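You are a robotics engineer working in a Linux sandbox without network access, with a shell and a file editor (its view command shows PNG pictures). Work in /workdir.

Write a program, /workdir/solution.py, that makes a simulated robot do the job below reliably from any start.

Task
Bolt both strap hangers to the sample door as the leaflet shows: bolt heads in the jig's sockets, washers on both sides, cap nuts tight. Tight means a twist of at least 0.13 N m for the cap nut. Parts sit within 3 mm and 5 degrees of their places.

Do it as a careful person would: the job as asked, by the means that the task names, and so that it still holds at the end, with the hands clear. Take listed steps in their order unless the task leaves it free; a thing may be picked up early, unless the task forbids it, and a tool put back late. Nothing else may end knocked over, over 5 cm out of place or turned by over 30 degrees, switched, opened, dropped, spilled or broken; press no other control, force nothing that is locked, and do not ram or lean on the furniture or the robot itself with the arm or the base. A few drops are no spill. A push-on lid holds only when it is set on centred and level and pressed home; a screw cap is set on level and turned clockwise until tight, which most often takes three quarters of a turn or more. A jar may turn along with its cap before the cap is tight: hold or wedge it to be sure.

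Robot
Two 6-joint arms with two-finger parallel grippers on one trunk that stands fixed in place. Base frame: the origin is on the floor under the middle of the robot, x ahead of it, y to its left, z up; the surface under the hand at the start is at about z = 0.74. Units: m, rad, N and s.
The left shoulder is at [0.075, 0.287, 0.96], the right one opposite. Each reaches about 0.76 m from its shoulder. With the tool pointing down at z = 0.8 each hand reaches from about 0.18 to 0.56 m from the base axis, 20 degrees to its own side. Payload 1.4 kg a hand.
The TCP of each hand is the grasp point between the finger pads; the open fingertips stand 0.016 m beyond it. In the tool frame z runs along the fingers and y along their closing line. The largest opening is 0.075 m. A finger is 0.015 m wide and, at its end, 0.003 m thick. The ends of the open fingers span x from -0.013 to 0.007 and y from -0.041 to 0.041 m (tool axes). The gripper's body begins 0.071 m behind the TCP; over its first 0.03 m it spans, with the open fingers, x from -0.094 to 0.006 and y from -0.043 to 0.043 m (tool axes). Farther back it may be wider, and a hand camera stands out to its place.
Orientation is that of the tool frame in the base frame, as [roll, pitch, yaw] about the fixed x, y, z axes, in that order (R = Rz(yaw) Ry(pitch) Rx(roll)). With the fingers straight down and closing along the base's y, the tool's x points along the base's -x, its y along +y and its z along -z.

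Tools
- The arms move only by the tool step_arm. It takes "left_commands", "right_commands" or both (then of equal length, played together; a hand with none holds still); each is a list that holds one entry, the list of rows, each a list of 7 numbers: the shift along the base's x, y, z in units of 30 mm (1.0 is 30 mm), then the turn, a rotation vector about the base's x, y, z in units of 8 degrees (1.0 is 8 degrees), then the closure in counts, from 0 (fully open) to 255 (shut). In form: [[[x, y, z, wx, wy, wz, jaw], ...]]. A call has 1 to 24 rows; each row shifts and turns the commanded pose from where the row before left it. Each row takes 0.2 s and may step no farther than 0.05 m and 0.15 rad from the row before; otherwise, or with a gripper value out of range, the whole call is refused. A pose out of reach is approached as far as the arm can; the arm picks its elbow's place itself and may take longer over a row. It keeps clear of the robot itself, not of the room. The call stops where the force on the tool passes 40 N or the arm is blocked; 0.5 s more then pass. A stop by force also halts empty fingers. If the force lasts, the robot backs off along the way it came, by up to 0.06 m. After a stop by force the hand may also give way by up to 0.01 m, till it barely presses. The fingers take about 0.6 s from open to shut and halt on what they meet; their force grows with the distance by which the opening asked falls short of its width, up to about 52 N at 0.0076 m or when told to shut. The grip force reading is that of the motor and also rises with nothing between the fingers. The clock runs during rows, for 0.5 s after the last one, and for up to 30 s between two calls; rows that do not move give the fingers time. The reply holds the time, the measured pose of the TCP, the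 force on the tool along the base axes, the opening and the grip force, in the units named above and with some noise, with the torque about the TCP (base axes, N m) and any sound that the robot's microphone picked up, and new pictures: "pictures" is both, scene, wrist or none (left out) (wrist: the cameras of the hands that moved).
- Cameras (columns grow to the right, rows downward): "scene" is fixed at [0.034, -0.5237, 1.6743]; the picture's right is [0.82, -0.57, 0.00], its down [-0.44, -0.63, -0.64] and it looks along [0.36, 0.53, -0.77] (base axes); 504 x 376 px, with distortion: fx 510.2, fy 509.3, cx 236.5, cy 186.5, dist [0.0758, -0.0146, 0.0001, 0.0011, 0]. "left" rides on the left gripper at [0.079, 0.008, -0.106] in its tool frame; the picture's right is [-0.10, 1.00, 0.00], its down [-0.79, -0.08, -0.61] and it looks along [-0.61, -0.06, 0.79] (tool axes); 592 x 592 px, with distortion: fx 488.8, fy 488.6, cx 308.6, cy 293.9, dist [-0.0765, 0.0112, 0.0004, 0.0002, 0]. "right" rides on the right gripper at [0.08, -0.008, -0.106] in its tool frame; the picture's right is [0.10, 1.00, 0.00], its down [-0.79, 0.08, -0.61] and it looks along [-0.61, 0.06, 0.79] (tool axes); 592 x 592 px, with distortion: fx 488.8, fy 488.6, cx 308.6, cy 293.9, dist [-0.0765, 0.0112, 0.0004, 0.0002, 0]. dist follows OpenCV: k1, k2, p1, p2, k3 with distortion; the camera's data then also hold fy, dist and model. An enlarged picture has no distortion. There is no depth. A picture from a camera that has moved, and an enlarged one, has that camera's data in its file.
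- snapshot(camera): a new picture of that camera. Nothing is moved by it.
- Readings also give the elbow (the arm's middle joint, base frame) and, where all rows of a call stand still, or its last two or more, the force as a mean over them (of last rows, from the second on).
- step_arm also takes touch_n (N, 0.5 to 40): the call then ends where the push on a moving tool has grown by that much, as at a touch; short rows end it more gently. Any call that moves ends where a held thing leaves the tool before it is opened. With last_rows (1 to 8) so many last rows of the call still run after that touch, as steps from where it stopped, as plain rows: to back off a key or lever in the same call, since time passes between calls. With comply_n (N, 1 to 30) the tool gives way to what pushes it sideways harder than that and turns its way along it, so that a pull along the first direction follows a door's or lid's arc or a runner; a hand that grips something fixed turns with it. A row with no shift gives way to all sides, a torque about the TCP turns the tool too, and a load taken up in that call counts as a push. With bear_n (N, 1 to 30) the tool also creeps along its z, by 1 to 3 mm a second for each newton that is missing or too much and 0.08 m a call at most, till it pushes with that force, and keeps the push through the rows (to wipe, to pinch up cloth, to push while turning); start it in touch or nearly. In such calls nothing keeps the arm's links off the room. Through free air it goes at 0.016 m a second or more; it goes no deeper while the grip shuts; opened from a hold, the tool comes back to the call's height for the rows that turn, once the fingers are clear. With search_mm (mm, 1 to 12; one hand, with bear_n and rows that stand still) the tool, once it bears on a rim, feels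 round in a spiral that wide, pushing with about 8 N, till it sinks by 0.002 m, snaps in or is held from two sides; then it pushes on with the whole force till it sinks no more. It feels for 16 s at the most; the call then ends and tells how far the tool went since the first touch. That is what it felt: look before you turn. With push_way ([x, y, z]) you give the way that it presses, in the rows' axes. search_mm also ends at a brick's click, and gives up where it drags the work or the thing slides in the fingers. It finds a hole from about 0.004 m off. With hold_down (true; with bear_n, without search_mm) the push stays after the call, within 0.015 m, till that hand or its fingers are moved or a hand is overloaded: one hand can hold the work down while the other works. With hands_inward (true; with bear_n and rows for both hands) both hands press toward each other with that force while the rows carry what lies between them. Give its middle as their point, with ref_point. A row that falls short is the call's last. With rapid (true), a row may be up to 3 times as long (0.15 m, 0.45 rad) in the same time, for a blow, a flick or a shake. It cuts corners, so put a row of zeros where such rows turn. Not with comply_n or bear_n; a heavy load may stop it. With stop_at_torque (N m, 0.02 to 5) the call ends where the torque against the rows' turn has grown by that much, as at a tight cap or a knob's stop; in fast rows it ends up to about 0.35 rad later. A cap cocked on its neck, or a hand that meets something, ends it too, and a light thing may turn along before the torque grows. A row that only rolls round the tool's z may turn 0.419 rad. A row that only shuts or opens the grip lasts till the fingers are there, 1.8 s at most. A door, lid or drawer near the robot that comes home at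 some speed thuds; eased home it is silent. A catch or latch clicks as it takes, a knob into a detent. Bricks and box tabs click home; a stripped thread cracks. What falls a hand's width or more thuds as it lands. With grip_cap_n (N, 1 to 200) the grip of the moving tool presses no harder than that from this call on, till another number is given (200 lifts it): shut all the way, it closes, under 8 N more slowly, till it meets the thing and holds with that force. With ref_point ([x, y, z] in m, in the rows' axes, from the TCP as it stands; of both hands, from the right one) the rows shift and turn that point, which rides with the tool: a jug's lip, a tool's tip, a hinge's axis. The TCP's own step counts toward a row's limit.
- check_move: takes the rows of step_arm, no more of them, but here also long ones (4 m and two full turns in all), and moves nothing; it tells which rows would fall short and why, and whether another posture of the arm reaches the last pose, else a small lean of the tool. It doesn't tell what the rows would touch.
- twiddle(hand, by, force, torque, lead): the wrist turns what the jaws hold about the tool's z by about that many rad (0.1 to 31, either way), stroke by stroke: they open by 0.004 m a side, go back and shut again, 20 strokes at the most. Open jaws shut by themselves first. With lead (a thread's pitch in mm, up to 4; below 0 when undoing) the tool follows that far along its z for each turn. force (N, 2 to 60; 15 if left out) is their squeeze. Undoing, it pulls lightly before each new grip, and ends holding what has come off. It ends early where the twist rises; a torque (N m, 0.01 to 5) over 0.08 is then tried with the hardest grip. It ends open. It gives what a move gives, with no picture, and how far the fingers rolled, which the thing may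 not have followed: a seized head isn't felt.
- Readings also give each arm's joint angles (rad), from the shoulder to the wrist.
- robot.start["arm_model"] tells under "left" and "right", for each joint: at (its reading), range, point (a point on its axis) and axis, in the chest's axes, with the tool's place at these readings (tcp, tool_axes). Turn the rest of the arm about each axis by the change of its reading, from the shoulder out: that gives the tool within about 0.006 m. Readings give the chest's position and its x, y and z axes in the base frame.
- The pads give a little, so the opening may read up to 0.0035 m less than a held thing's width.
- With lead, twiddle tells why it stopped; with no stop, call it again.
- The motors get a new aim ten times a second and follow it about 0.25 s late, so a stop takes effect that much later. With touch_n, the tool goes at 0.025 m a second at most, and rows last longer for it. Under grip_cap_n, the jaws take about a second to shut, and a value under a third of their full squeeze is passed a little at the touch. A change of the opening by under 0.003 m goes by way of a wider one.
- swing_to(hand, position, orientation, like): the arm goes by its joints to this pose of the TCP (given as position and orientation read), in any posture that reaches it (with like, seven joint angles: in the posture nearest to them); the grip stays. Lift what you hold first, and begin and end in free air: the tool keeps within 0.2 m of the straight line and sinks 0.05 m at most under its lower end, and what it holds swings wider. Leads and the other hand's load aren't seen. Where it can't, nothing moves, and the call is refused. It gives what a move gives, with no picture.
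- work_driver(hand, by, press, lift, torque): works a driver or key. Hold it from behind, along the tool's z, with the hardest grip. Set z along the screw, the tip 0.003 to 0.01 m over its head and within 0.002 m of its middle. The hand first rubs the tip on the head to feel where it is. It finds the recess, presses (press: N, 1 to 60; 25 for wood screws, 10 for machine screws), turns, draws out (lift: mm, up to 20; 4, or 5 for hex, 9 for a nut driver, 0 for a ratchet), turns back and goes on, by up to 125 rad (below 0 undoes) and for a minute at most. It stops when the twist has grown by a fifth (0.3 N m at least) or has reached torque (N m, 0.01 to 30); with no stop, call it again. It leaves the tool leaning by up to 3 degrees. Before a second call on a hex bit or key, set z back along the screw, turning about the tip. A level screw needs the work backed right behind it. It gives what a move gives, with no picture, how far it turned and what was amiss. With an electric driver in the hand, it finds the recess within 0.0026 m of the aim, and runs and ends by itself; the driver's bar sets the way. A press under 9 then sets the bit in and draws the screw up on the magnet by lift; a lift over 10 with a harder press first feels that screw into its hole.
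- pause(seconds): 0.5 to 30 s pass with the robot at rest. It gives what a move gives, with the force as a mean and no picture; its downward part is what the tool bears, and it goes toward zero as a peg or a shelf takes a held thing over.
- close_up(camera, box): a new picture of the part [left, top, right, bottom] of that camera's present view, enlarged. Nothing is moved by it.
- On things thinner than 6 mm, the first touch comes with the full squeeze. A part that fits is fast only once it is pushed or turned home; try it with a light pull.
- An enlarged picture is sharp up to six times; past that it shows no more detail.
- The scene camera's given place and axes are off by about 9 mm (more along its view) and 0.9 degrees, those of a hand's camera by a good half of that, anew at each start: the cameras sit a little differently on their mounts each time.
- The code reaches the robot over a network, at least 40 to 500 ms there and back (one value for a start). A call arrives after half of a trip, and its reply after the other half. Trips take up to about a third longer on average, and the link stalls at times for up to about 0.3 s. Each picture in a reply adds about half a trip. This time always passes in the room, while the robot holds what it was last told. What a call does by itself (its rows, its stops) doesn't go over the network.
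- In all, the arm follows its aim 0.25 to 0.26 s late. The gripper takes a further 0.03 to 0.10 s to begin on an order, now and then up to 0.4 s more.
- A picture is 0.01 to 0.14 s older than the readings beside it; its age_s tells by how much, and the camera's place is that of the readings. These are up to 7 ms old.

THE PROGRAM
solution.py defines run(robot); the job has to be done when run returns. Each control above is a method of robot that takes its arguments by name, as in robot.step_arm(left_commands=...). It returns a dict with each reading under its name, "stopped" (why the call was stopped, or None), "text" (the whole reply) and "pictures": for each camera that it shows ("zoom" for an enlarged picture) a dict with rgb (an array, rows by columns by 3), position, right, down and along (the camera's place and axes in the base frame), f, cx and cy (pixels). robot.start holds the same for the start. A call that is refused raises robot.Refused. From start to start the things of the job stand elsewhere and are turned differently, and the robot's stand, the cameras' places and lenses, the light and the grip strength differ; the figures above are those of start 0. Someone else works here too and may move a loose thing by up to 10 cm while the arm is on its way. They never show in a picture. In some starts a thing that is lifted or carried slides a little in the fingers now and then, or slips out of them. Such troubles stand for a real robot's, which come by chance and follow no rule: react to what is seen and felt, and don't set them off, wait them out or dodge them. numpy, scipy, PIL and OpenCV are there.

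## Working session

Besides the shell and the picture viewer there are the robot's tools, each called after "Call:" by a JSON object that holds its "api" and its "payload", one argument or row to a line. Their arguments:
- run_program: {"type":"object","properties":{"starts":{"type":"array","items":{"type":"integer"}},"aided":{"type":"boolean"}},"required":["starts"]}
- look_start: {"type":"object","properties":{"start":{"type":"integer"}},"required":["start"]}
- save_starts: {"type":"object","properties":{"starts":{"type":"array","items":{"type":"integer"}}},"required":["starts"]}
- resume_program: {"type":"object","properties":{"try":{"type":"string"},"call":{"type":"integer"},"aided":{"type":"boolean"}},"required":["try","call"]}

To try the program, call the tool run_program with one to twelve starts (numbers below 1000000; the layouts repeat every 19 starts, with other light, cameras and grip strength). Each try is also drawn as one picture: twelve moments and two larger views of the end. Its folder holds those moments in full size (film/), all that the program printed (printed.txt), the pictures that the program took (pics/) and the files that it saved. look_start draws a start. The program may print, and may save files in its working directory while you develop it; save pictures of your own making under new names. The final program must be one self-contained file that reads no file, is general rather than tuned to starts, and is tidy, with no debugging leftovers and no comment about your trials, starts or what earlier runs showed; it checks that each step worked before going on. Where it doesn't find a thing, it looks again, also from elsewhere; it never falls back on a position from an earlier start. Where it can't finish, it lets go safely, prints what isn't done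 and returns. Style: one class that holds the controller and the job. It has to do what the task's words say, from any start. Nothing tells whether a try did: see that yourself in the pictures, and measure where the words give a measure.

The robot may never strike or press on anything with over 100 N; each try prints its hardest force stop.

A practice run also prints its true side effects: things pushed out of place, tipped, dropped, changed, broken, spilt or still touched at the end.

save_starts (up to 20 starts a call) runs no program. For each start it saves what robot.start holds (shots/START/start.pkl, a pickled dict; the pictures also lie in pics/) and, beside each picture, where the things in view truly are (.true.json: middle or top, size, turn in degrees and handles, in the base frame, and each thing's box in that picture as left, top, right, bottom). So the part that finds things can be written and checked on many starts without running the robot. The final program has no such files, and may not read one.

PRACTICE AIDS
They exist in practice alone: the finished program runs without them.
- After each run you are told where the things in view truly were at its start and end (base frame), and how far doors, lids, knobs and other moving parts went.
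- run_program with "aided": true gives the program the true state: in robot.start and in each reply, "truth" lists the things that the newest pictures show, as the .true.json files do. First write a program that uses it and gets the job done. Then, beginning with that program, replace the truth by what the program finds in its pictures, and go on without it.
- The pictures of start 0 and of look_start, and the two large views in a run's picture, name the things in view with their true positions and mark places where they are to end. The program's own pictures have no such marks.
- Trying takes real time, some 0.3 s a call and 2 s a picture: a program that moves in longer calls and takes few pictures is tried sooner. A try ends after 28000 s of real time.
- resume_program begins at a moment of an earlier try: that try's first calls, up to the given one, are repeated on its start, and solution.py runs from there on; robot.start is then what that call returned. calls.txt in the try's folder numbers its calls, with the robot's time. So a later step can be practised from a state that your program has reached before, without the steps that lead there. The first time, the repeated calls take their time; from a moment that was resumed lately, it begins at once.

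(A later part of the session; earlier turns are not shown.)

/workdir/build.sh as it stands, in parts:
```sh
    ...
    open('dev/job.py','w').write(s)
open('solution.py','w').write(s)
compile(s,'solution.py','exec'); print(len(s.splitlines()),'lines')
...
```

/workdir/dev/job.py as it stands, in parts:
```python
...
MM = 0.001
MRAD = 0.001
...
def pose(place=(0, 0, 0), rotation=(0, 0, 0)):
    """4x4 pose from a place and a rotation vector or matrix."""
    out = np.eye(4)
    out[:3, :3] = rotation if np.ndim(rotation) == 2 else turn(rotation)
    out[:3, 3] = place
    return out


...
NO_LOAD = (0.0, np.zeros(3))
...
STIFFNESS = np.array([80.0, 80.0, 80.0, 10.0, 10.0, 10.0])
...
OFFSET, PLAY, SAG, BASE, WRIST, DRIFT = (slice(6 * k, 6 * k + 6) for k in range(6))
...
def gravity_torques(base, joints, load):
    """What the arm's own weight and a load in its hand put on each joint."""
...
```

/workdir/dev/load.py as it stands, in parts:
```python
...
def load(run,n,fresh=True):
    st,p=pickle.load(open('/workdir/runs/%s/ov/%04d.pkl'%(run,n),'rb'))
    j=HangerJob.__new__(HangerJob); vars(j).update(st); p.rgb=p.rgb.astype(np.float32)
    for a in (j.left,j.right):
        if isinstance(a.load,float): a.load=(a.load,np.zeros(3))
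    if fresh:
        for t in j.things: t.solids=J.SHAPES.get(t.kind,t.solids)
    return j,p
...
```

View /workdir/tmp/a.png

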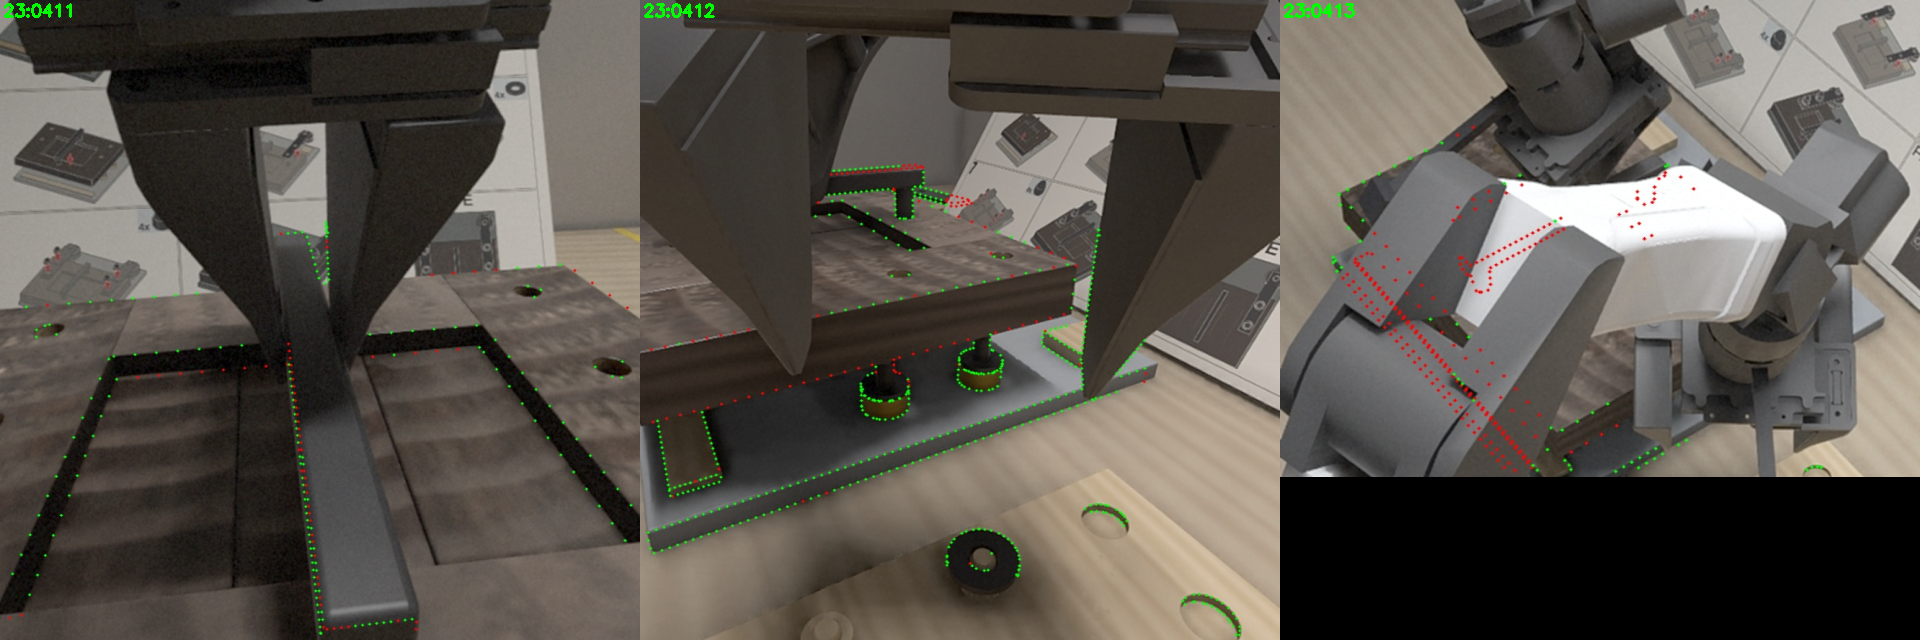

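```bash
cd /workdir && cat > dev/f3.py <<'E'
import sys,pickle,glob
sys.path.insert(0,'dev')
from job import *
rows=pickle.load(open('tmp/rows.pkl','rb'))
j=3
for r in rows:
    if r['kind']!='follow' or not r['load'][0] or r['s'] in (0,3,12): continue
    p=r['path']; d=np.sign(p[-1]-p[-2])
    print(r['s'],r['call'],r['arm'][0],r['load'][0],'gap%.0f'%(r['gap']/MM),'t0',r['t0'][1:5],'t1',r['t1'][1:5],'last',((p[-1]-p[max(0,len(p)-5)])/MRAD)[1:5].round(),'miss',((r['after']-p[-1])/MRAD)[1:5].round())
E
python dev/f3.py | grep -E "^(21|23|24|25) "; grep -h "offset" runs/016_start2[1345]/log.txt | cut -c1-200
```

```text
21 240 l 6.5 gap14 t0 [ 7.58  4.68  0.59 -0.03] t1 [ 2.42  1.8   0.45 -0.02] last [-64. -38. 103.   0.] miss [ 2. -3. -4. -2.]
21 242 l 6.5 gap14 t0 [11.21  5.39  0.54  0.08] t1 [3.28 2.05 0.42 0.14] last [ 115. -201.   99.  -27.] miss [-4. -9.  6. -6.]
21 247 l 6.5 gap14 t0 [11.29  5.36  0.56  0.08] t1 [3.31 2.05 0.44 0.14] last [   7.  125. -144.    2.] miss [ 13. -24.  10.   2.]
21 435 l 5.2 gap5 t0 [12.41  5.    1.37 -0.05] t1 [ 3.39  2.14  1.19 -0.06] last [-106.   50.   57.   -0.] miss [  9. -16.  15.  -0.]
21 437 l 5.2 gap5 t0 [ 9.17  2.73  1.28 -0.11] t1 [ 2.51  1.42  1.08 -0.16] last [ 53.  23. -70.  21.] miss [  5.  -5. -16.  -2.]
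21 439 l 5.2 gap5 t0 [ 9.31  2.55  1.28 -0.1 ] t1 [ 2.52  1.37  1.08 -0.16] last [ 69. -22. -25.  -0.] miss [ -1.  -6. -20.  -2.]
21 463 l 5.2 gap32 t0 [11.75  4.85  0.08  0.1 ] t1 [2.52 1.35 0.07 0.26] last [-35. -43.  78.   0.] miss [ 14. -14.   3.  -4.]
21 465 l 5.2 gap32 t0 [ 8.81  4.05 -0.08  0.09] t1 [ 1.82  1.02 -0.07  0.24] last [ 111.   96. -206.    0.] miss [ 5. -7. -1.  2.]
21 483 r 5.2 gap32 t0 [7.8  4.49 0.86 0.03] t1 [2.33 1.76 0.82 0.07] last [-80. -23. 104.  -1.] miss [10. -8. -2. -4.]
21 485 r 5.2 gap32 t0 [12.65  5.64  0.8  -0.07] t1 [ 3.25  2.07  0.76 -0.17] last [ 18.  62. -79.   2.] miss [  3. -14.  -9.  -2.]
21 489 r 5.2 gap32 t0 [12.66  5.62  0.82 -0.07] t1 [ 3.26  2.07  0.78 -0.17] last [  10.   92. -102.    4.] miss [ -2.   3. -17.  -1.]
21 544 l 5.2 gap0 t0 [14.34  6.25  1.45  0.  ] t1 [3.94 2.57 1.26 0.  ] last [-150.  131.  -14.   -0.] miss [ 145. -479.  121.   -1.]
23 390 l 6.5 gap14 t0 [ 9.97  5.07  0.58 -0.03] t1 [ 2.97  1.93  0.43 -0.04] last [-46. -40.  86.  -0.] miss [ -0.   4. -10.   1.]
23 392 l 6.5 gap14 t0 [11.32  5.36  0.52  0.05] t1 [3.28 2.02 0.38 0.06] last [  77. -137.   72.  -22.] miss [-11.   7.  -5.   1.]
23 397 l 6.5 gap14 t0 [11.34  5.34  0.54  0.05] t1 [3.3  2.03 0.41 0.07] last [  10.  117. -133.   -4.] miss [ -2.  10. -17.   2.]
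23 506 l 6.5 gap14 t0 [11.32  5.35  0.54  0.05] t1 [3.29 2.03 0.41 0.07] last [-10.  -5.  48.   6.] miss [  1.   2. -11.   3.]
23 615 l 6.5 gap14 t0 [11.55  5.32  0.48  0.03] t1 [3.28 1.97 0.33 0.01] last [  70. -170.  177.   16.] miss [-17.  14. -13.  -1.]
23 724 l 6.5 gap14 t0 [11.59  5.31  0.47  0.03] t1 [3.28 1.96 0.32 0.01] last [  56. -134.  150.   -4.] miss [-21.  22. -18.   1.]
23 899 l 5.2 gap5 t0 [11.68  4.58  1.41 -0.02] t1 [ 3.25  2.05  1.23 -0.  ] last [-111.   48.   64.   -0.] miss [ 6. -2.  0. -1.]
23 901 l 5.2 gap5 t0 [ 9.09  2.7   1.27 -0.11] t1 [ 2.49  1.41  1.07 -0.17] last [ 53.  16. -56.  44.] miss [  6.   1. -29.   0.]
23 903 l 5.2 gap5 t0 [ 9.23  2.51  1.27 -0.11] t1 [ 2.49  1.35  1.07 -0.17] last [ 68. -28. -15.  -0.] miss [  3.  -1. -30.   0.]
23 924 l 5.2 gap32 t0 [11.45  4.89  0.18  0.1 ] t1 [2.53 1.42 0.16 0.26] last [-38. -40.  78.   0.] miss [  1.   8. -11.  -3.]
23 926 l 5.2 gap32 t0 [ 8.68  4.02 -0.06  0.1 ] t1 [ 1.81  1.02 -0.05  0.25] last [ 110.   97. -206.    0.] miss [ -8.  20. -16.   5.]
23 947 r 5.2 gap32 t0 [7.54 4.54 0.95 0.  ] t1 [2.35 1.84 0.91 0.01] last [-83. -25. 107.  -1.] miss [  5.  -1. -14.  -1.]
23 949 r 5.2 gap32 t0 [12.39  5.72  0.9  -0.09] t1 [ 3.27  2.14  0.85 -0.21] last [ 23.  54. -76.   2.] miss [-12.  21. -37.   2.]
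23 953 r 5.2 gap32 t0 [12.39  5.64  0.89 -0.09] t1 [ 3.26  2.12  0.84 -0.2 ] last [ 26.  62. -70.  -3.] miss [ -8.  22. -28.  -5.]
23 1045 r 5.2 gap32 t0 [12.32  5.62  0.91 -0.09] t1 [ 3.25  2.12  0.85 -0.21] last [-21.  22.   3.  32.] miss [ 9.  1. -6. -4.]
23 1139 l 5.2 gap0 t0 [14.22  6.17  1.38  0.03] t1 [3.77 2.41 1.12 0.07] last [-135.  133.    2.   -0.] miss [ -51.   -7. -101.   -6.]
23 1142 l 5.2 gap0 t0 [ 9.21  3.    1.33 -0.06] t1 [ 2.59  1.54  1.14 -0.11] last [ 65. -12. -42.  19.] miss [ -26.  -22. -130.   17.]
23 1144 l 5.2 gap0 t0 [ 9.35  2.78  1.32 -0.07] t1 [ 2.58  1.47  1.13 -0.13] last [63. -8. 53. -9.] miss [-30. -21. -88.  13.]
24 288 l 6.5 gap14 t0 [ 9.52  5.02  0.61 -0.03] t1 [ 2.89  1.94  0.47 -0.05] last [-49. -39.  88.   0.] miss [ -3.   6. -12.   0.]
24 290 l 6.5 gap14 t0 [11.21  5.42  0.57  0.06] t1 [3.33 2.1  0.47 0.06] last [  83. -145.   76.  -27.] miss [ -4. -12.  -2.  -2.]
24 295 l 6.5 gap14 t0 [11.21  5.39  0.6   0.06] t1 [3.34 2.11 0.5  0.05] last [   9.  119. -125.    1.] miss [ -5.   1. -15.   4.]
24 404 l 6.5 gap14 t0 [11.27  5.39  0.6   0.05] t1 [3.36 2.11 0.5  0.05] last [-27.  29.  -3.   8.] miss [  6.  -2. -26.   4.]
24 513 l 6.5 gap14 t0 [11.21  5.4   0.6   0.05] t1 [3.34 2.12 0.5  0.05] last [ 17. -58. 100.  18.] miss [ -8.  -2. -13.   1.]
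24 622 l 6.5 gap14 t0 [11.23  5.39  0.59  0.06] t1 [3.34 2.11 0.49 0.06] last [  40. -151.  321.   10.] miss [ -4.  -3. -10.  -1.]
24 731 l 6.5 gap14 t0 [11.21  5.41  0.6   0.05] t1 [3.35 2.12 0.5  0.05] last [  35. -144.  271.    4.] miss [-12.  -2. -13.   4.]
24 840 l 6.5 gap14 t0 [11.08  5.55  0.76  0.05] t1 [3.5  2.33 0.72 0.05] last [-20. -47.  68.   0.] miss [ -4.   2. -24.  -1.]
24 844 l 6.5 gap14 t0 [11.22  5.41  0.57  0.05] t1 [3.33 2.1  0.46 0.05] last [  53. -192.  304.    4.] miss [ -5. -14.  -1.   4.]
24 849 l 6.5 gap14 t0 [11.3   5.39  0.58  0.05] t1 [3.34 2.09 0.47 0.05] last [  15.  119. -126.   -4.] miss [  3. -13.  -4.  -1.]
25 254 l 6.5 gap14 t0 [ 7.71  4.67  0.52 -0.06] t1 [ 2.37  1.73  0.36 -0.12] last [-61. -39. 101.  -0.] miss [ 4. -9.  4.  1.]
25 256 l 6.5 gap14 t0 [11.39  5.35  0.5   0.04] t1 [3.28 2.   0.37 0.02] last [ 107. -189.   93.  -23.] miss [ -0. -12.   2.   3.]
25 261 l 6.5 gap14 t0 [11.38  5.33  0.52  0.04] t1 [3.29 2.01 0.39 0.02] last [  -1.  137. -142.   -8.] miss [  2. -14.   4.   5.]
25 333 l 5.2 gap5 t0 [12.33  4.94  1.35 -0.07] t1 [ 3.35  2.1   1.17 -0.1 ] last [-107.   50.   57.   -0.] miss [ 5. -8. 13.  1.]
25 335 l 5.2 gap5 t0 [ 9.25  2.82  1.25 -0.12] t1 [ 2.5   1.41  1.04 -0.2 ] last [ 52.  22. -68.  17.] miss [  7.  -6. -13.   6.]
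25 337 l 5.2 gap5 t0 [ 9.37  2.61  1.25 -0.12] t1 [ 2.51  1.36  1.05 -0.19] last [ 67. -21. -30.  -9.] miss [  2.  -3. -19.  -2.]
25 357 l 5.2 gap32 t0 [11.68  4.86  0.12  0.17] t1 [2.53 1.38 0.11 0.42] last [-38. -39.  77.  -0.] miss [ 2.  1. -6. -2.]
25 359 l 5.2 gap32 t0 [ 9.14  3.95 -0.21  0.15] t1 [ 1.79  0.91 -0.19  0.37] last [ 108.   91. -198.    0.] miss [ 6. -3. -4.  7.]
25 380 r 5.2 gap32 t0 [7.71 4.49 0.91 0.01] t1 [2.34 1.8  0.86 0.03] last [-81. -23. 104.  -1.] miss [ 7. -3. -5.  1.]
25 382 r 5.2 gap32 t0 [12.51  5.65  0.83 -0.08] t1 [ 3.23  2.07  0.78 -0.2 ] last [ 22.  54. -74.   3.] miss [ -5.  25. -27.  -1.]
25 386 r 5.2 gap32 t0 [12.31  5.61  0.92 -0.09] t1 [ 3.26  2.12  0.87 -0.2 ] last [ -37.  187. -222.   26.] miss [  2.  11. -26.  -5.]
25 482 l 5.2 gap0 t0 [14.31  6.25  1.45 -0.01] t1 [ 3.94  2.58  1.29 -0.03] last [-140.  144.   -3.   -0.] miss [ -45.  -31. -118.   -2.]
25 485 l 5.2 gap0 t0 [ 9.37  3.1   1.31 -0.07] t1 [ 2.63  1.57  1.14 -0.13] last [ 64.  -6. -40.  20.] miss [ -22.  -26. -131.   30.]
25 487 l 5.2 gap0 t0 [ 9.49  2.88  1.31 -0.08] t1 [ 2.63  1.51  1.13 -0.15] last [ 60.  -6.  52. -17.] miss [-28. -20. -97.  15.]
15 37s left offset [  6.93   3.06   4.03  -5.88  32.36 -17.49] sag [ 0.    1.03  0.59  9.13 11.77 -0.  ] base [ -3.9   -1.28   0.57   3.61 -17.51   0.64] mount [-0.51  0.79  2.84 -2.44  4.   -1.02]
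15 37s right offset [  4.58  -0.22  -2.53  33.82  37.47 -26.97] sag [ 0.    0.9   0.42  9.19 12.21 -0.  ] base [ 1.27 -1.26 -0.78 -0.43 -5.67  0.37] mount [-1.44 -2.62  4.68  2.54  2.48  4.88]
556 813s left offset [ -0.59   2.58  -1.28  10.57  30.4  -23.76] sag [ 0.    0.95 -0.36  3.54 12.74 -0.07] base [ -1.54   0.67  -3.21   3.02 -15.32   0.2 ] mount [-0.87  1.12  4.45 -1.44  0.55  2.27]
556 813s right offset [  1.16   6.11   6.84  40.98  34.89 -20.03] sag [ 0.    1.   -0.53  4.29 11.97  0.01] base [  1.     0.18  -4.08   1.65 -22.21   1.05] mount [-2.67 -3.04  5.64 -0.21  6.46  2.85]
15 34s left offset [  1.63   2.46  -1.99  15.58 -18.21 -25.46] sag [ 0.    0.9   0.45  9.18 12.02  0.  ] base [ -4.15   0.83  -0.38  -1.52 -10.84   0.16] mount [ 5.07  1.28 -4.63 -2.59 -0.78 -0.33]
15 34s right offset [ -3.45   7.24  -5.02  74.22 -15.8  -22.28] sag [ 0.    0.95  0.36  9.83 11.81 -0.  ] base [10.4  -1.24 -0.75  1.55 -0.28 -0.3 ] mount [-1.76 -1.37  0.77  1.45  7.13  0.62]
1177 1687s left offset [ -2.68   1.92  -9.72  29.1  -19.87 -32.14] sag [ 0.    0.6   0.45  4.17  7.09 -0.19] base [-0.83  1.68 -2.75  0.07 -6.32 -0.08] mount [ 4.66  2.03 -3.73 -1.44 -1.58  5.64]
1177 1687s right offset [ -1.36  14.46  -3.72  90.58 -16.92  -6.6 ] sag [ 0.    1.1   0.12  4.15 18.46 -0.05] base [ 13.53  -0.09  -5.83   1.04 -23.83  -0.35] mount [-2.98 -2.4   2.2  -5.31 10.36 -3.4
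15 36s left offset [ 3.2   0.58  0.49 41.04 -4.65 48.79] sag [ 0.    1.03  0.47  9.26 12.    0.  ] base [ 3.27  1.63 -0.26  1.35 -9.05  0.31] mount [ 4.92  3.18 -1.77 -3.08  0.69 -2.31]
15 36s right offset [ -5.33   0.57  -5.14  -5.4  -33.27  -6.63] sag [ 0.    1.04  0.41  9.07 11.69  0.  ] base [-3.13  1.69  1.31  1.81 -5.54 -0.45] mount [-0.49 -0.5  -2.24 -0.91 -1.85  0.  ]
1043 1485s left offset [  4.23   9.47 -10.02  54.29  -5.74  44.03] sag [ 0.    0.8   0.41  3.11 14.62 -0.54] base [  3.25   4.18  -5.24   3.18 -19.06   0.58] mount [ 3.75  3.5  -0.95 -0.35  5.26 -1.3 
1043 1485s right offset [ -5.62   3.2    2.59  -3.79 -41.49  -6.09] sag [ 0.    0.88  0.18  6.24 13.24  0.02] base [ -1.65   2.88  -1.1   -1.63 -17.72  -0.5 ] mount [-0.09 -0.55 -0.81 -1.84 -9.01  0.0
15 36s left offset [ -6.6   -5.23   3.28  -1.53 -26.15  45.32] sag [ 0.    1.07  0.52  9.3  12.04 -0.  ] base [ -5.92  -2.88  -0.    -2.96 -10.71  -0.55] mount [ 6.56 -7.59 -6.19  4.66  2.87 -1.1 ]
15 36s right offset [-3.05  0.24 -0.74 46.77 21.48 11.54] sag [ 0.    1.02  0.46  9.24 12.13  0.  ] base [ 2.16  2.48 -0.21 -2.55 -7.44 -0.27] mount [ 5.25 -2.38 -0.33  7.13  1.95 -4.33]
511 801s left offset [-12.04  11.4   -9.63   6.33 -35.5   37.37] sag [ 0.    0.69 -0.12  5.32  6.45 -0.13] base [ -7.9   -2.52  -1.7   -2.64 -15.75  -1.15] mount [ 6.12 -6.52 -5.73 11.42  4.29  1.03]
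511 801s right offset [ 0.44  7.85 -4.85 60.22 20.43 19.7 ] sag [ 0.    0.79  0.03  4.26 12.49 -0.02] base [  2.07   1.79  -4.04  -1.11 -15.71   0.02] mount [ 3.94 -2.78  2.11  6.15  0.66 -9.58]
```

```bash
cd /workdir && cat > dev/f1.py <<'E'
import sys,pickle,glob
sys.path.insert(0,'dev')
from job import *
import __main__, job as J
sys.modules['solution']=J
class U(pickle.Unpickler):
    def find_class(self,m,n):
        return getattr(J,n) if hasattr(J,n) and not m.startswith(('numpy','builtins','scipy')) else super().find_class(m,n)
rows=[]
for f in sorted(sum([glob.glob('runs/%s_start*/moves.pkl'%r) for r in sys.argv[1:]],[])):
    s=int(f.split('start')[1].split('/')[0])
    st=U(open(f.replace('moves','ck_end'),'rb')).load()
    for m in pickle.load(open(f,'rb')):
        arm=st[m['arm']]; base=arm.base; e=arm.errors
        t0=gravity_torques(base,m['after'],NO_LOAD); t1=gravity_torques(base,m['after'],m['load'])-t0
        q=m['after']+e[OFFSET]+e[SAG]*(t0+t1); B=base@pose(*e[BASE].reshape(2,3))
        u0=gravity_torques(B,q,NO_LOAD); u1=gravity_torques(B,q,m['load'])-u0
        rows.append(dict(s=s,run=f[5:8],t0=t0,t1=t1,u0=u0,u1=u1,**m))
pickle.dump(rows,open('tmp/rows.pkl','wb')); print(len(rows))
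E
python dev/f1.py 015 016; cat > dev/f4.py <<'E'
import sys,pickle,glob
sys.path.insert(0,'dev')
from job import *
rows=pickle.load(open('tmp/rows.pkl','rb'))
def robust(X,y):
    w=np.ones(len(y))
    for _ in range(10):
        c=np.linalg.lstsq(X*w[:,None],y*w,rcond=None)[0]; e=y-X@c; s=1.48*np.median(abs(e)); w=1/np.sqrt(1+(e/2/s)**2)
    return c,s,e
for j in range(6):
    X=[];y=[];S=[]
    for r in rows:
        if r['kind']!='follow' or (r['load'][0] and r['gap']<.002): continue
        p=r['path'][:,j]; d=np.sign(p[-1]-p[-2])
        k=len(p)-1
        while k>0 and np.sign(p[k]-p[k-1])==d: k-=1
        if abs(p[-1]-p[k])<0.03 or abs(p[-1]-p[-2])<.0002: continue
        if abs(r['after'][j]-p[-1])>.05: continue
        K=STIFFNESS[j]*MRAD; W=r['load'][0]
        v=(p[-1]-p[max(0,len(p)-3)])/MRAD/100
        X.append([d,d*abs(r['u0'][j]+r['u1'][j]),1,r['t0'][j],-(r['u0'][j]-r['t0'][j])/K,-r['u1'][j]/K*(W==6.5),-r['u1'][j]/K*(W==5.2),v]); y.append((r['aims'][-2][j]-r['after'][j])/MRAD); S.append((r['s'],r['arm']))
    X=np.array(X);y=np.array(y)
    c,s,e=robust(X,y)
    print('j%d'%(j+1),len(y),'lead %.1f per %.2f const %.1f droop %.2f off %.2f door %.2f hanger %.2f speed %.1f'%tuple(c),'sd %.1f'%s)
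    out=[]
    for k in sorted(set(S)):
        m=np.array([q==k for q in S])
        if m.sum()>25: out.append((np.median(e[m]),np.median(e[m]*X[m,0])))
    if out: print('    per-arm bias sd %.1f, friction sd %.1f'%tuple(np.std(out,0)))
E
python dev/f4.py
```

```text
4930
j1 363 lead 8.7 per -15.33 const -0.3 droop 0.00 off -0.51 door -2.76 hanger -3.52 speed 0.3 sd 2.3
    per-arm bias sd 0.8, friction sd 0.7
j2 1430 lead 6.2 per 1.80 const -1.0 droop -0.27 off 0.84 door 0.85 hanger 1.05 speed -0.7 sd 4.4
    per-arm bias sd 2.0, friction sd 1.6
j3 1478 lead 7.2 per 1.55 const -4.7 droop 0.34 off -1.33 door 1.06 hanger 0.93 speed -0.7 sd 6.2
    per-arm bias sd 2.5, friction sd 1.0
j4 1473 lead 7.0 per 9.80 const 1.1 droop -3.04 off -0.03 door 0.78 hanger 0.99 speed 9.3 sd 5.8
    per-arm bias sd 2.1, friction sd 1.6
j5 240 lead 11.5 per -12.46 const 0.1 droop -12.56 off 0.57 door 1.02 hanger 1.37 speed 9.4 sd 2.6
    per-arm bias sd 0.8, friction sd 0.8
j6 287 lead 11.2 per -72.88 const 0.1 droop 65.56 off -5.54 door 2.27 hanger -21.45 speed 3.9 sd 3.3
    per-arm bias sd 0.8, friction sd 0.4
```

```bash
cd /workdir && cat dev/plot.py | head -30; cat > dev/f5.py <<'E'
import sys,pickle,glob
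sys.path.insert(0,'dev')
from job import *
from scipy.optimize import least_squares
rows=pickle.load(open('tmp/rows.pkl','rb'))
im=np.full((900,1500,3),255,np.uint8)
for j in range(6):
    D=[]
    for r in rows:
        if r['kind']!='pulse' or r['turns'][j]==0 or abs(r['turns'][j])>=.009: continue
        if r['run']=='016' and r['s']==20 and r['call']>312: continue
        W=r['load'][0]; u1=r['u1'][j]*(.85 if W==6.5 else 1); d=np.sign(r['turns'][j])
        push=d*(r['aims'][-2][j]-r['before'][j]+u1/STIFFNESS[j])/MRAD
        rest=d*(r['aims'][-1][j]-r['before'][j]+u1/STIFFNESS[j])/MRAD
        D.append((push,d,r['t0'][j],u1,d*(r['after'][j]-r['before'][j])/MRAD,W,abs(r['turns'][j])/MRAD,rest))
    D=np.array(D); P,d,t0,u1,mv,W,want,rest=D.T
    def x(c): return P-c[1]-c[2]*abs(t0+u1)+c[3]*d*t0+c[4]*rest
    def f(c): return np.r_[c[0]*np.logaddexp(0,x(c)/1.5)*1.5-mv,.3*(c[2]-(2 if j<3 else 14))/3,.3*c[3]/3,c[4]*3]
    s=least_squares(f,[.5,20,2,0,0],loss='soft_l1'); c=s.x
    e=s.fun[:len(D)]
    print('j%d'%(j+1),len(D),'gain %.2f start %.1f per %.2f droop %.2f rest %.2f'%tuple(c),'sd %.2f loaded %.2f | now %.2f %.2f'%(e[W==0].std(),e[W>0].std(),(mv-want)[W==0].std(),(mv-want)[W>0].std()))
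    ox,oy=(j%3)*500+150,(j//3)*450+380
    cv2.line(im,(ox-140,oy),(ox+340,oy),0);cv2.line(im,(ox,oy+50),(ox,oy-370),0)
    for k in range(-10,35,10): cv2.line(im,(ox+k*10,oy),(ox+k*10,oy+6),0)
    for k in range(0,20,5): cv2.line(im,(ox-6,oy-k*20),(ox,oy-k*20),0)
    for a,b,w in zip(x(c),mv,W): cv2.circle(im,(int(ox+a*10),int(oy-b*20)),2,(200,0,0) if w==0 else (0,0,220) if w>6 else (0,150,0),-1)
cv2.imwrite('tmp/a.png',im)
E
python dev/f5.py
```

```text
import numpy as np, cv2
COL=[(200,0,0),(0,0,220),(0,150,0),(0,140,220),(160,0,160),(120,120,0),(0,0,0)]
def panel(series,w=460,h=170,title=''):
    im=np.full((h,w,3),255,np.uint8)
    S=[(np.arange(len(s)),np.array(s)) if not isinstance(s,tuple) else (np.array(s[0]),np.array(s[1])) for s in series]
    x0=min(s[0].min() for s in S); x1=max(s[0].max() for s in S)+1e-9; y0=min(s[1].min() for s in S); y1=max(s[1].max() for s in S)+1e-9
    X=lambda x:(40+(x-x0)/(x1-x0)*(w-50)); Y=lambda y:(h-8-(y-y0)/(y1-y0)*(h-16))
    st=10**np.floor(np.log10((y1-y0)/3)); st*=[m for m in (1,2,5,10) if (y1-y0)/(st*m)<=8][0]
    for y in np.arange(np.ceil(y0/st)*st,y1,st):
        cv2.line(im,(40,int(Y(y))),(w,int(Y(y))),(215,215,215)); cv2.putText(im,'%g'%round(y,6),(0,int(Y(y))+4),0,0.38,(0,0,0))
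    for k,(x,y) in enumerate(S):
        P=np.c_[X(x),Y(y)].astype(np.int32); cv2.polylines(im,[P],False,COL[k%7],1,cv2.LINE_AA)
        for p in P: cv2.circle(im,tuple(map(int,p)),2,COL[k%7],-1)
    cv2.putText(im,title,(45,12),0,0.4,(0,0,0)); cv2.rectangle(im,(0,0),(w-1,h-1),(128,128,128))
    return im
def grid(P,n,fn):
    P=list(P)
    while len(P)%n: P.append(P[0]*0)
    cv2.imwrite(fn,np.vstack([np.hstack(P[i:i+n]) for i in range(0,len(P),n)]))
j1 48 gain 0.00 start -318417.7 per 2.00 droop 0.00 rest 0.00 sd 2.05 loaded 1.91 | now 2.94 2.20
j2 573 gain 0.36 start 8.1 per 3.25 droop 0.31 rest -0.01 sd 2.70 loaded 2.92 | now 2.80 2.97Traceback (most recent call last):
  File "/workdir/dev/f5.py", line 16, in <module>
    D=np.array(D); P,d,t0,u1,mv,W,want,rest=D.T
                   ^^^^^^^^^^^^^^^^^^^^^^^^
ValueError: not enough values to unpack (expected 8, got 0)
```

View /workdir/tmp/a.png

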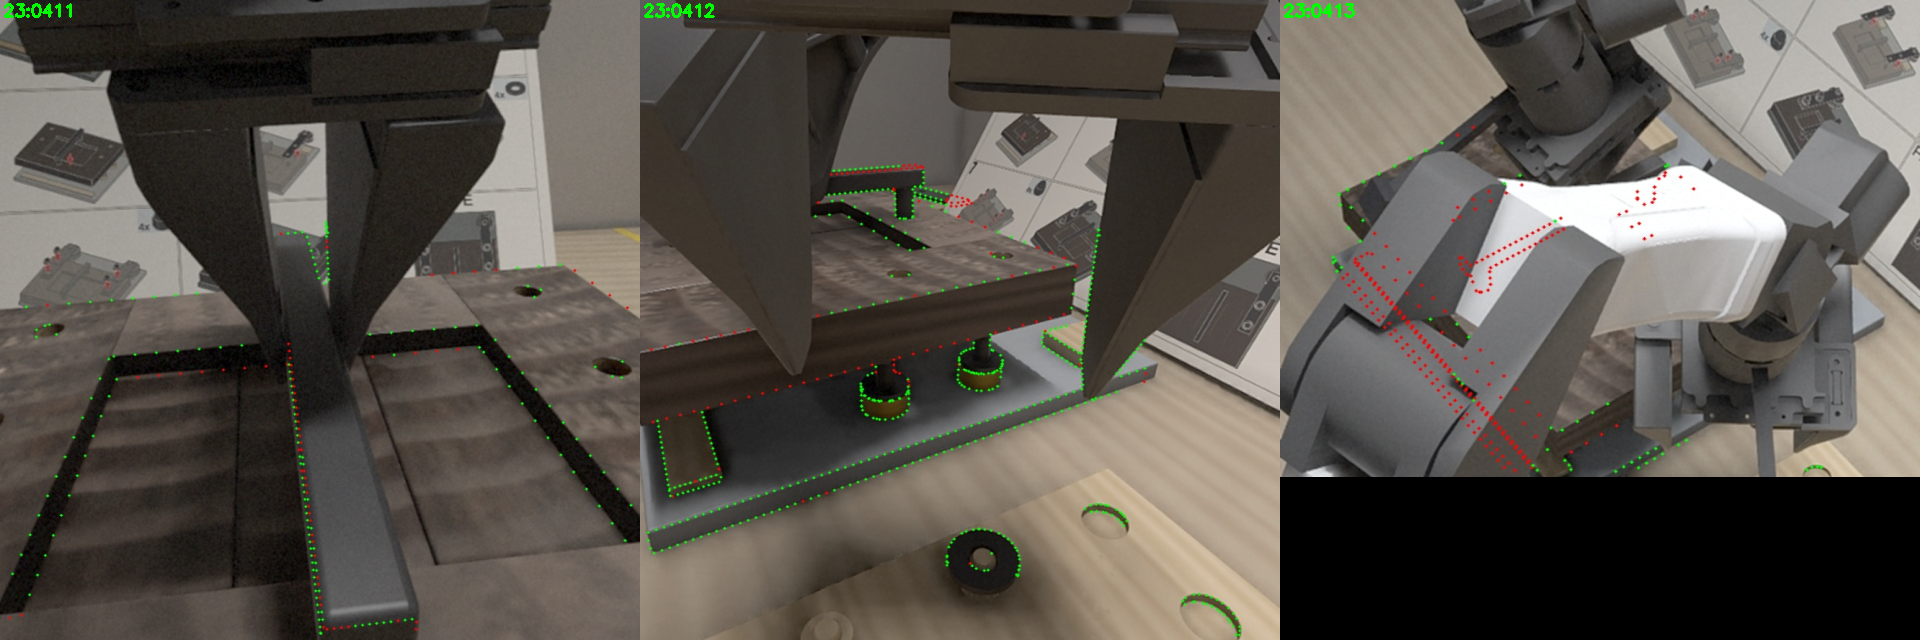

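```bash
cd /workdir && sed -i 's/^for j in range(6):/for j in (0,1,3,4,5):/' dev/f5.py && python dev/f5.py
```

```text
j1 48 gain 0.00 start -318417.7 per 2.00 droop 0.00 rest 0.00 sd 2.05 loaded 1.91 | now 2.94 2.20
j2 573 gain 0.36 start 8.1 per 3.25 droop 0.31 rest -0.01 sd 2.70 loaded 2.92 | now 2.80 2.97
j4 717 gain 0.27 start 7.4 per 10.90 droop 5.72 rest 1.85 sd 4.87 loaded 4.90 | now 4.65 5.91
j5 876 gain 0.26 start 12.6 per 20.00 droop 22.41 rest -0.35 sd 2.53 loaded 2.07 | now 2.29 1.96
j6 778 gain 0.32 start 14.3 per 193.47 droop -173.82 rest 2.47 sd 2.24 loaded 2.03 | now 2.47 2.07
```

View /workdir/tmp/a.png

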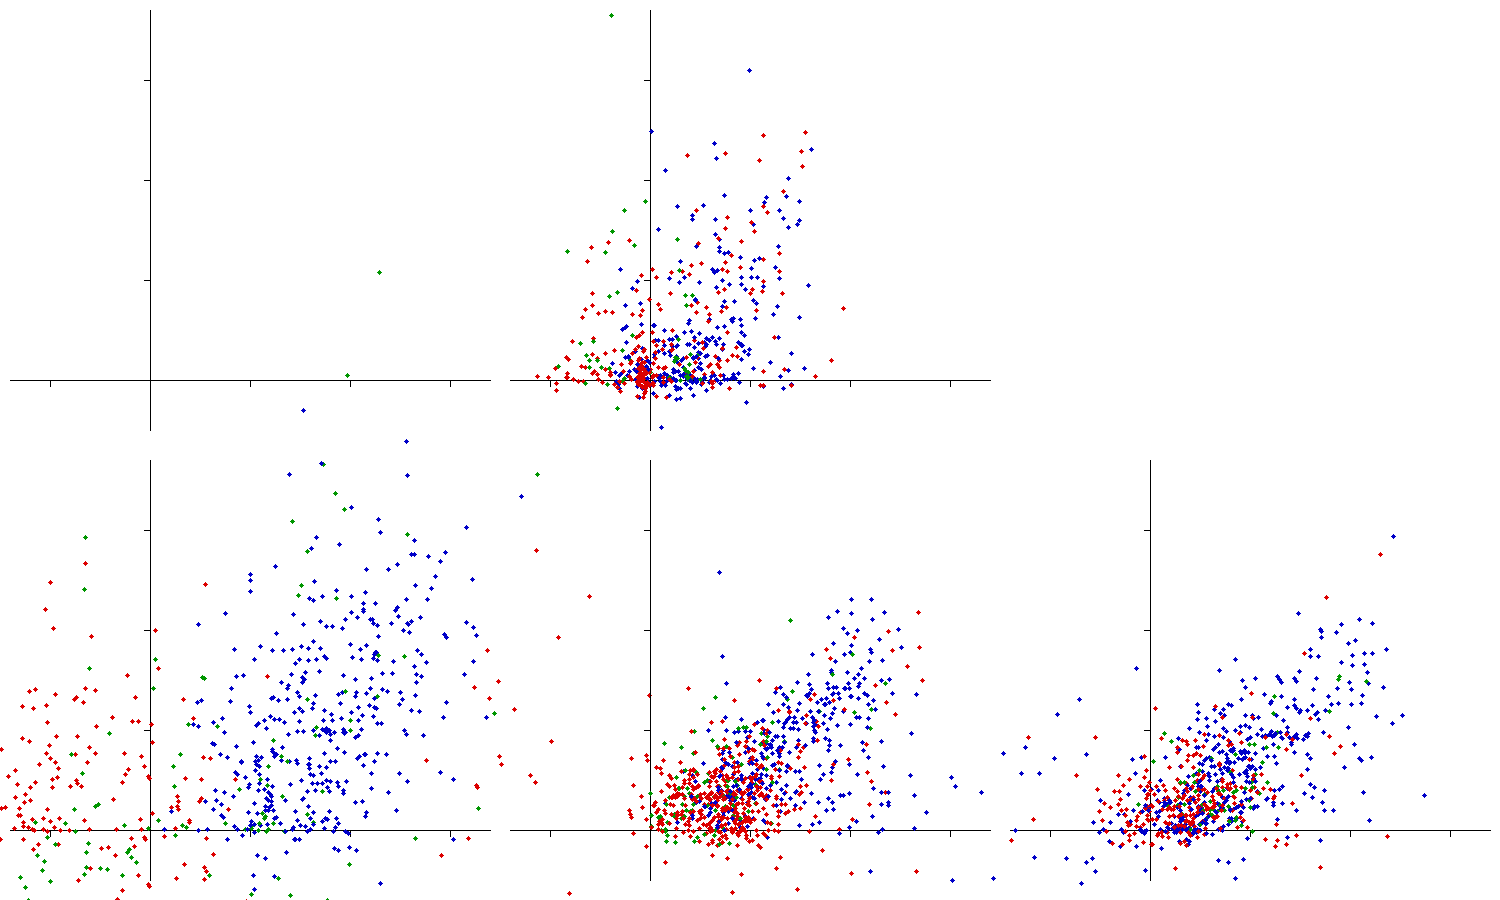

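```bash
cd /workdir && for s in 1 20 21 22 23 24 25; do echo == $s; awk '/CHECKPOINT washers/{p=1} p' runs/016_start$s/log.txt | grep -E " trim |sunk|RESULT" | grep -B1 -A0 -E "sunk" | grep -v "^--" | sed -e 's/trim.*->/last/' | paste - - | cut -c1-150; done
```

```text
== 1
313 485s  last [ 0.3 -0.1 -0.8  0.2  0.  -0.1]	315 488s sunk [ 0.31 -0.01 -5.21  0.02  0.19  0.17]
== 20
307 472s  last [ 0.9 -0.1  2.   0.3  0.3  0.1]	311 479s sunk [ 1.52 -0.64 -4.94 -0.4  -0.62  0.04]
== 21
351 509s  last [-1.4  0.5 -2.8  0.  -1.8  0. ]	355 514s sunk [ 2.1  -0.58 -6.7   0.37  2.34  0.19]
508 738s  last [ 0.3 -0.2  0.5  1.2 -0.8 -0.1]	511 743s sunk [ 0.67  0.5  -5.07 -0.92  1.08  0.05]
== 22
319 483s  last [-0.3  0.3 -1.1 -0.  -0.2 -0.1]	323 490s sunk [-0.51  0.25 -6.25  0.39  0.69  0.11]
526 758s  last [-0.7 -0.2  0.4  0.1 -2.2 -0.1]	530 764s sunk [-0.46  0.17 -7.88 -0.4   2.72  0.19]
== 23
501 708s  last [-7.8  4.2 -2.5  1.2  1.4  0. ]	505 713s sunk [12.53 -3.76  2.31 -0.98 -2.39  0.28]
610 860s  last [-2.   0.9  3.4  1.2  3.3 -0. ]	614 865s sunk [ 9.36 -3.93 -0.73 -1.78 -4.86  0.2 ]
719 1007s  last [-2.4  0.8  2.5  2.   2.1  0.1]	723 1012s sunk [11.72 -3.27  1.17 -2.37 -4.09  0.12]
828 1148s  last [-0.2 -0.3  1.5  1.6  1.3  0. ]	832 1153s sunk [ 2.31 -0.71 -6.46 -1.67 -1.49  0.02]
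1040 1443s  last [-1.6 -0.7 -0.2 -1.5 -0.1 -0.1]	1044 1448s sunk [5.15 3.22 1.59 2.   0.01 0.13]
1064 1473s  last [ 0.1  0.5  0.4 -0.3 -0.6 -0. ]	1068 1479s sunk [ 0.4  -0.96 -9.84  0.07  0.98  0.02]
== 24
399 568s  last [-1.4  0.4 -1.9 -0.3 -0.1 -0.2]	403 573s sunk [ 6.52 -2.47  1.32 -0.01 -0.81  0.24]
508 720s  last [-7.9  4.6 -0.7  1.3  2.9  0.1]	512 725s sunk [13.62 -4.74  3.02 -1.22 -4.01  0.18]
617 872s  last [-23.9  13.6  -6.9   4.1   8.    0.1]	621 876s sunk [ 42.22 -23.43   3.89  -5.92 -11.27   0.08]
726 1025s  last [-22.1  13.1  -6.5   3.9   7.5   0.2]	730 1030s sunk [ 30.82 -18.39  -1.64  -4.75  -8.74  -0.24]
835 1178s  last [-13.9   7.9  -3.    2.9   5.4   0.1]	839 1183s sunk [ 23.35 -13.07  -0.86  -3.81  -7.    -0.08]
858 1200s  last [-0.5  0.1 -1.  -0.1 -0.1 -0.1]	861 1204s sunk [ 3.71 -2.07 -6.69 -0.1  -0.16  0.11]
== 25
282 419s  last [-0.7  0.3 -1.  -0.  -0.3 -0.1]	285 424s sunk [ 0.59 -0.59 -5.74  0.12  0.53  0.03]
399 600s  last [ 0.3  0.1  1.3 -0.5 -0.6  0. ]	401 603s sunk [ 0.77  0.73 -3.85  0.7   0.43 -0.04]
```

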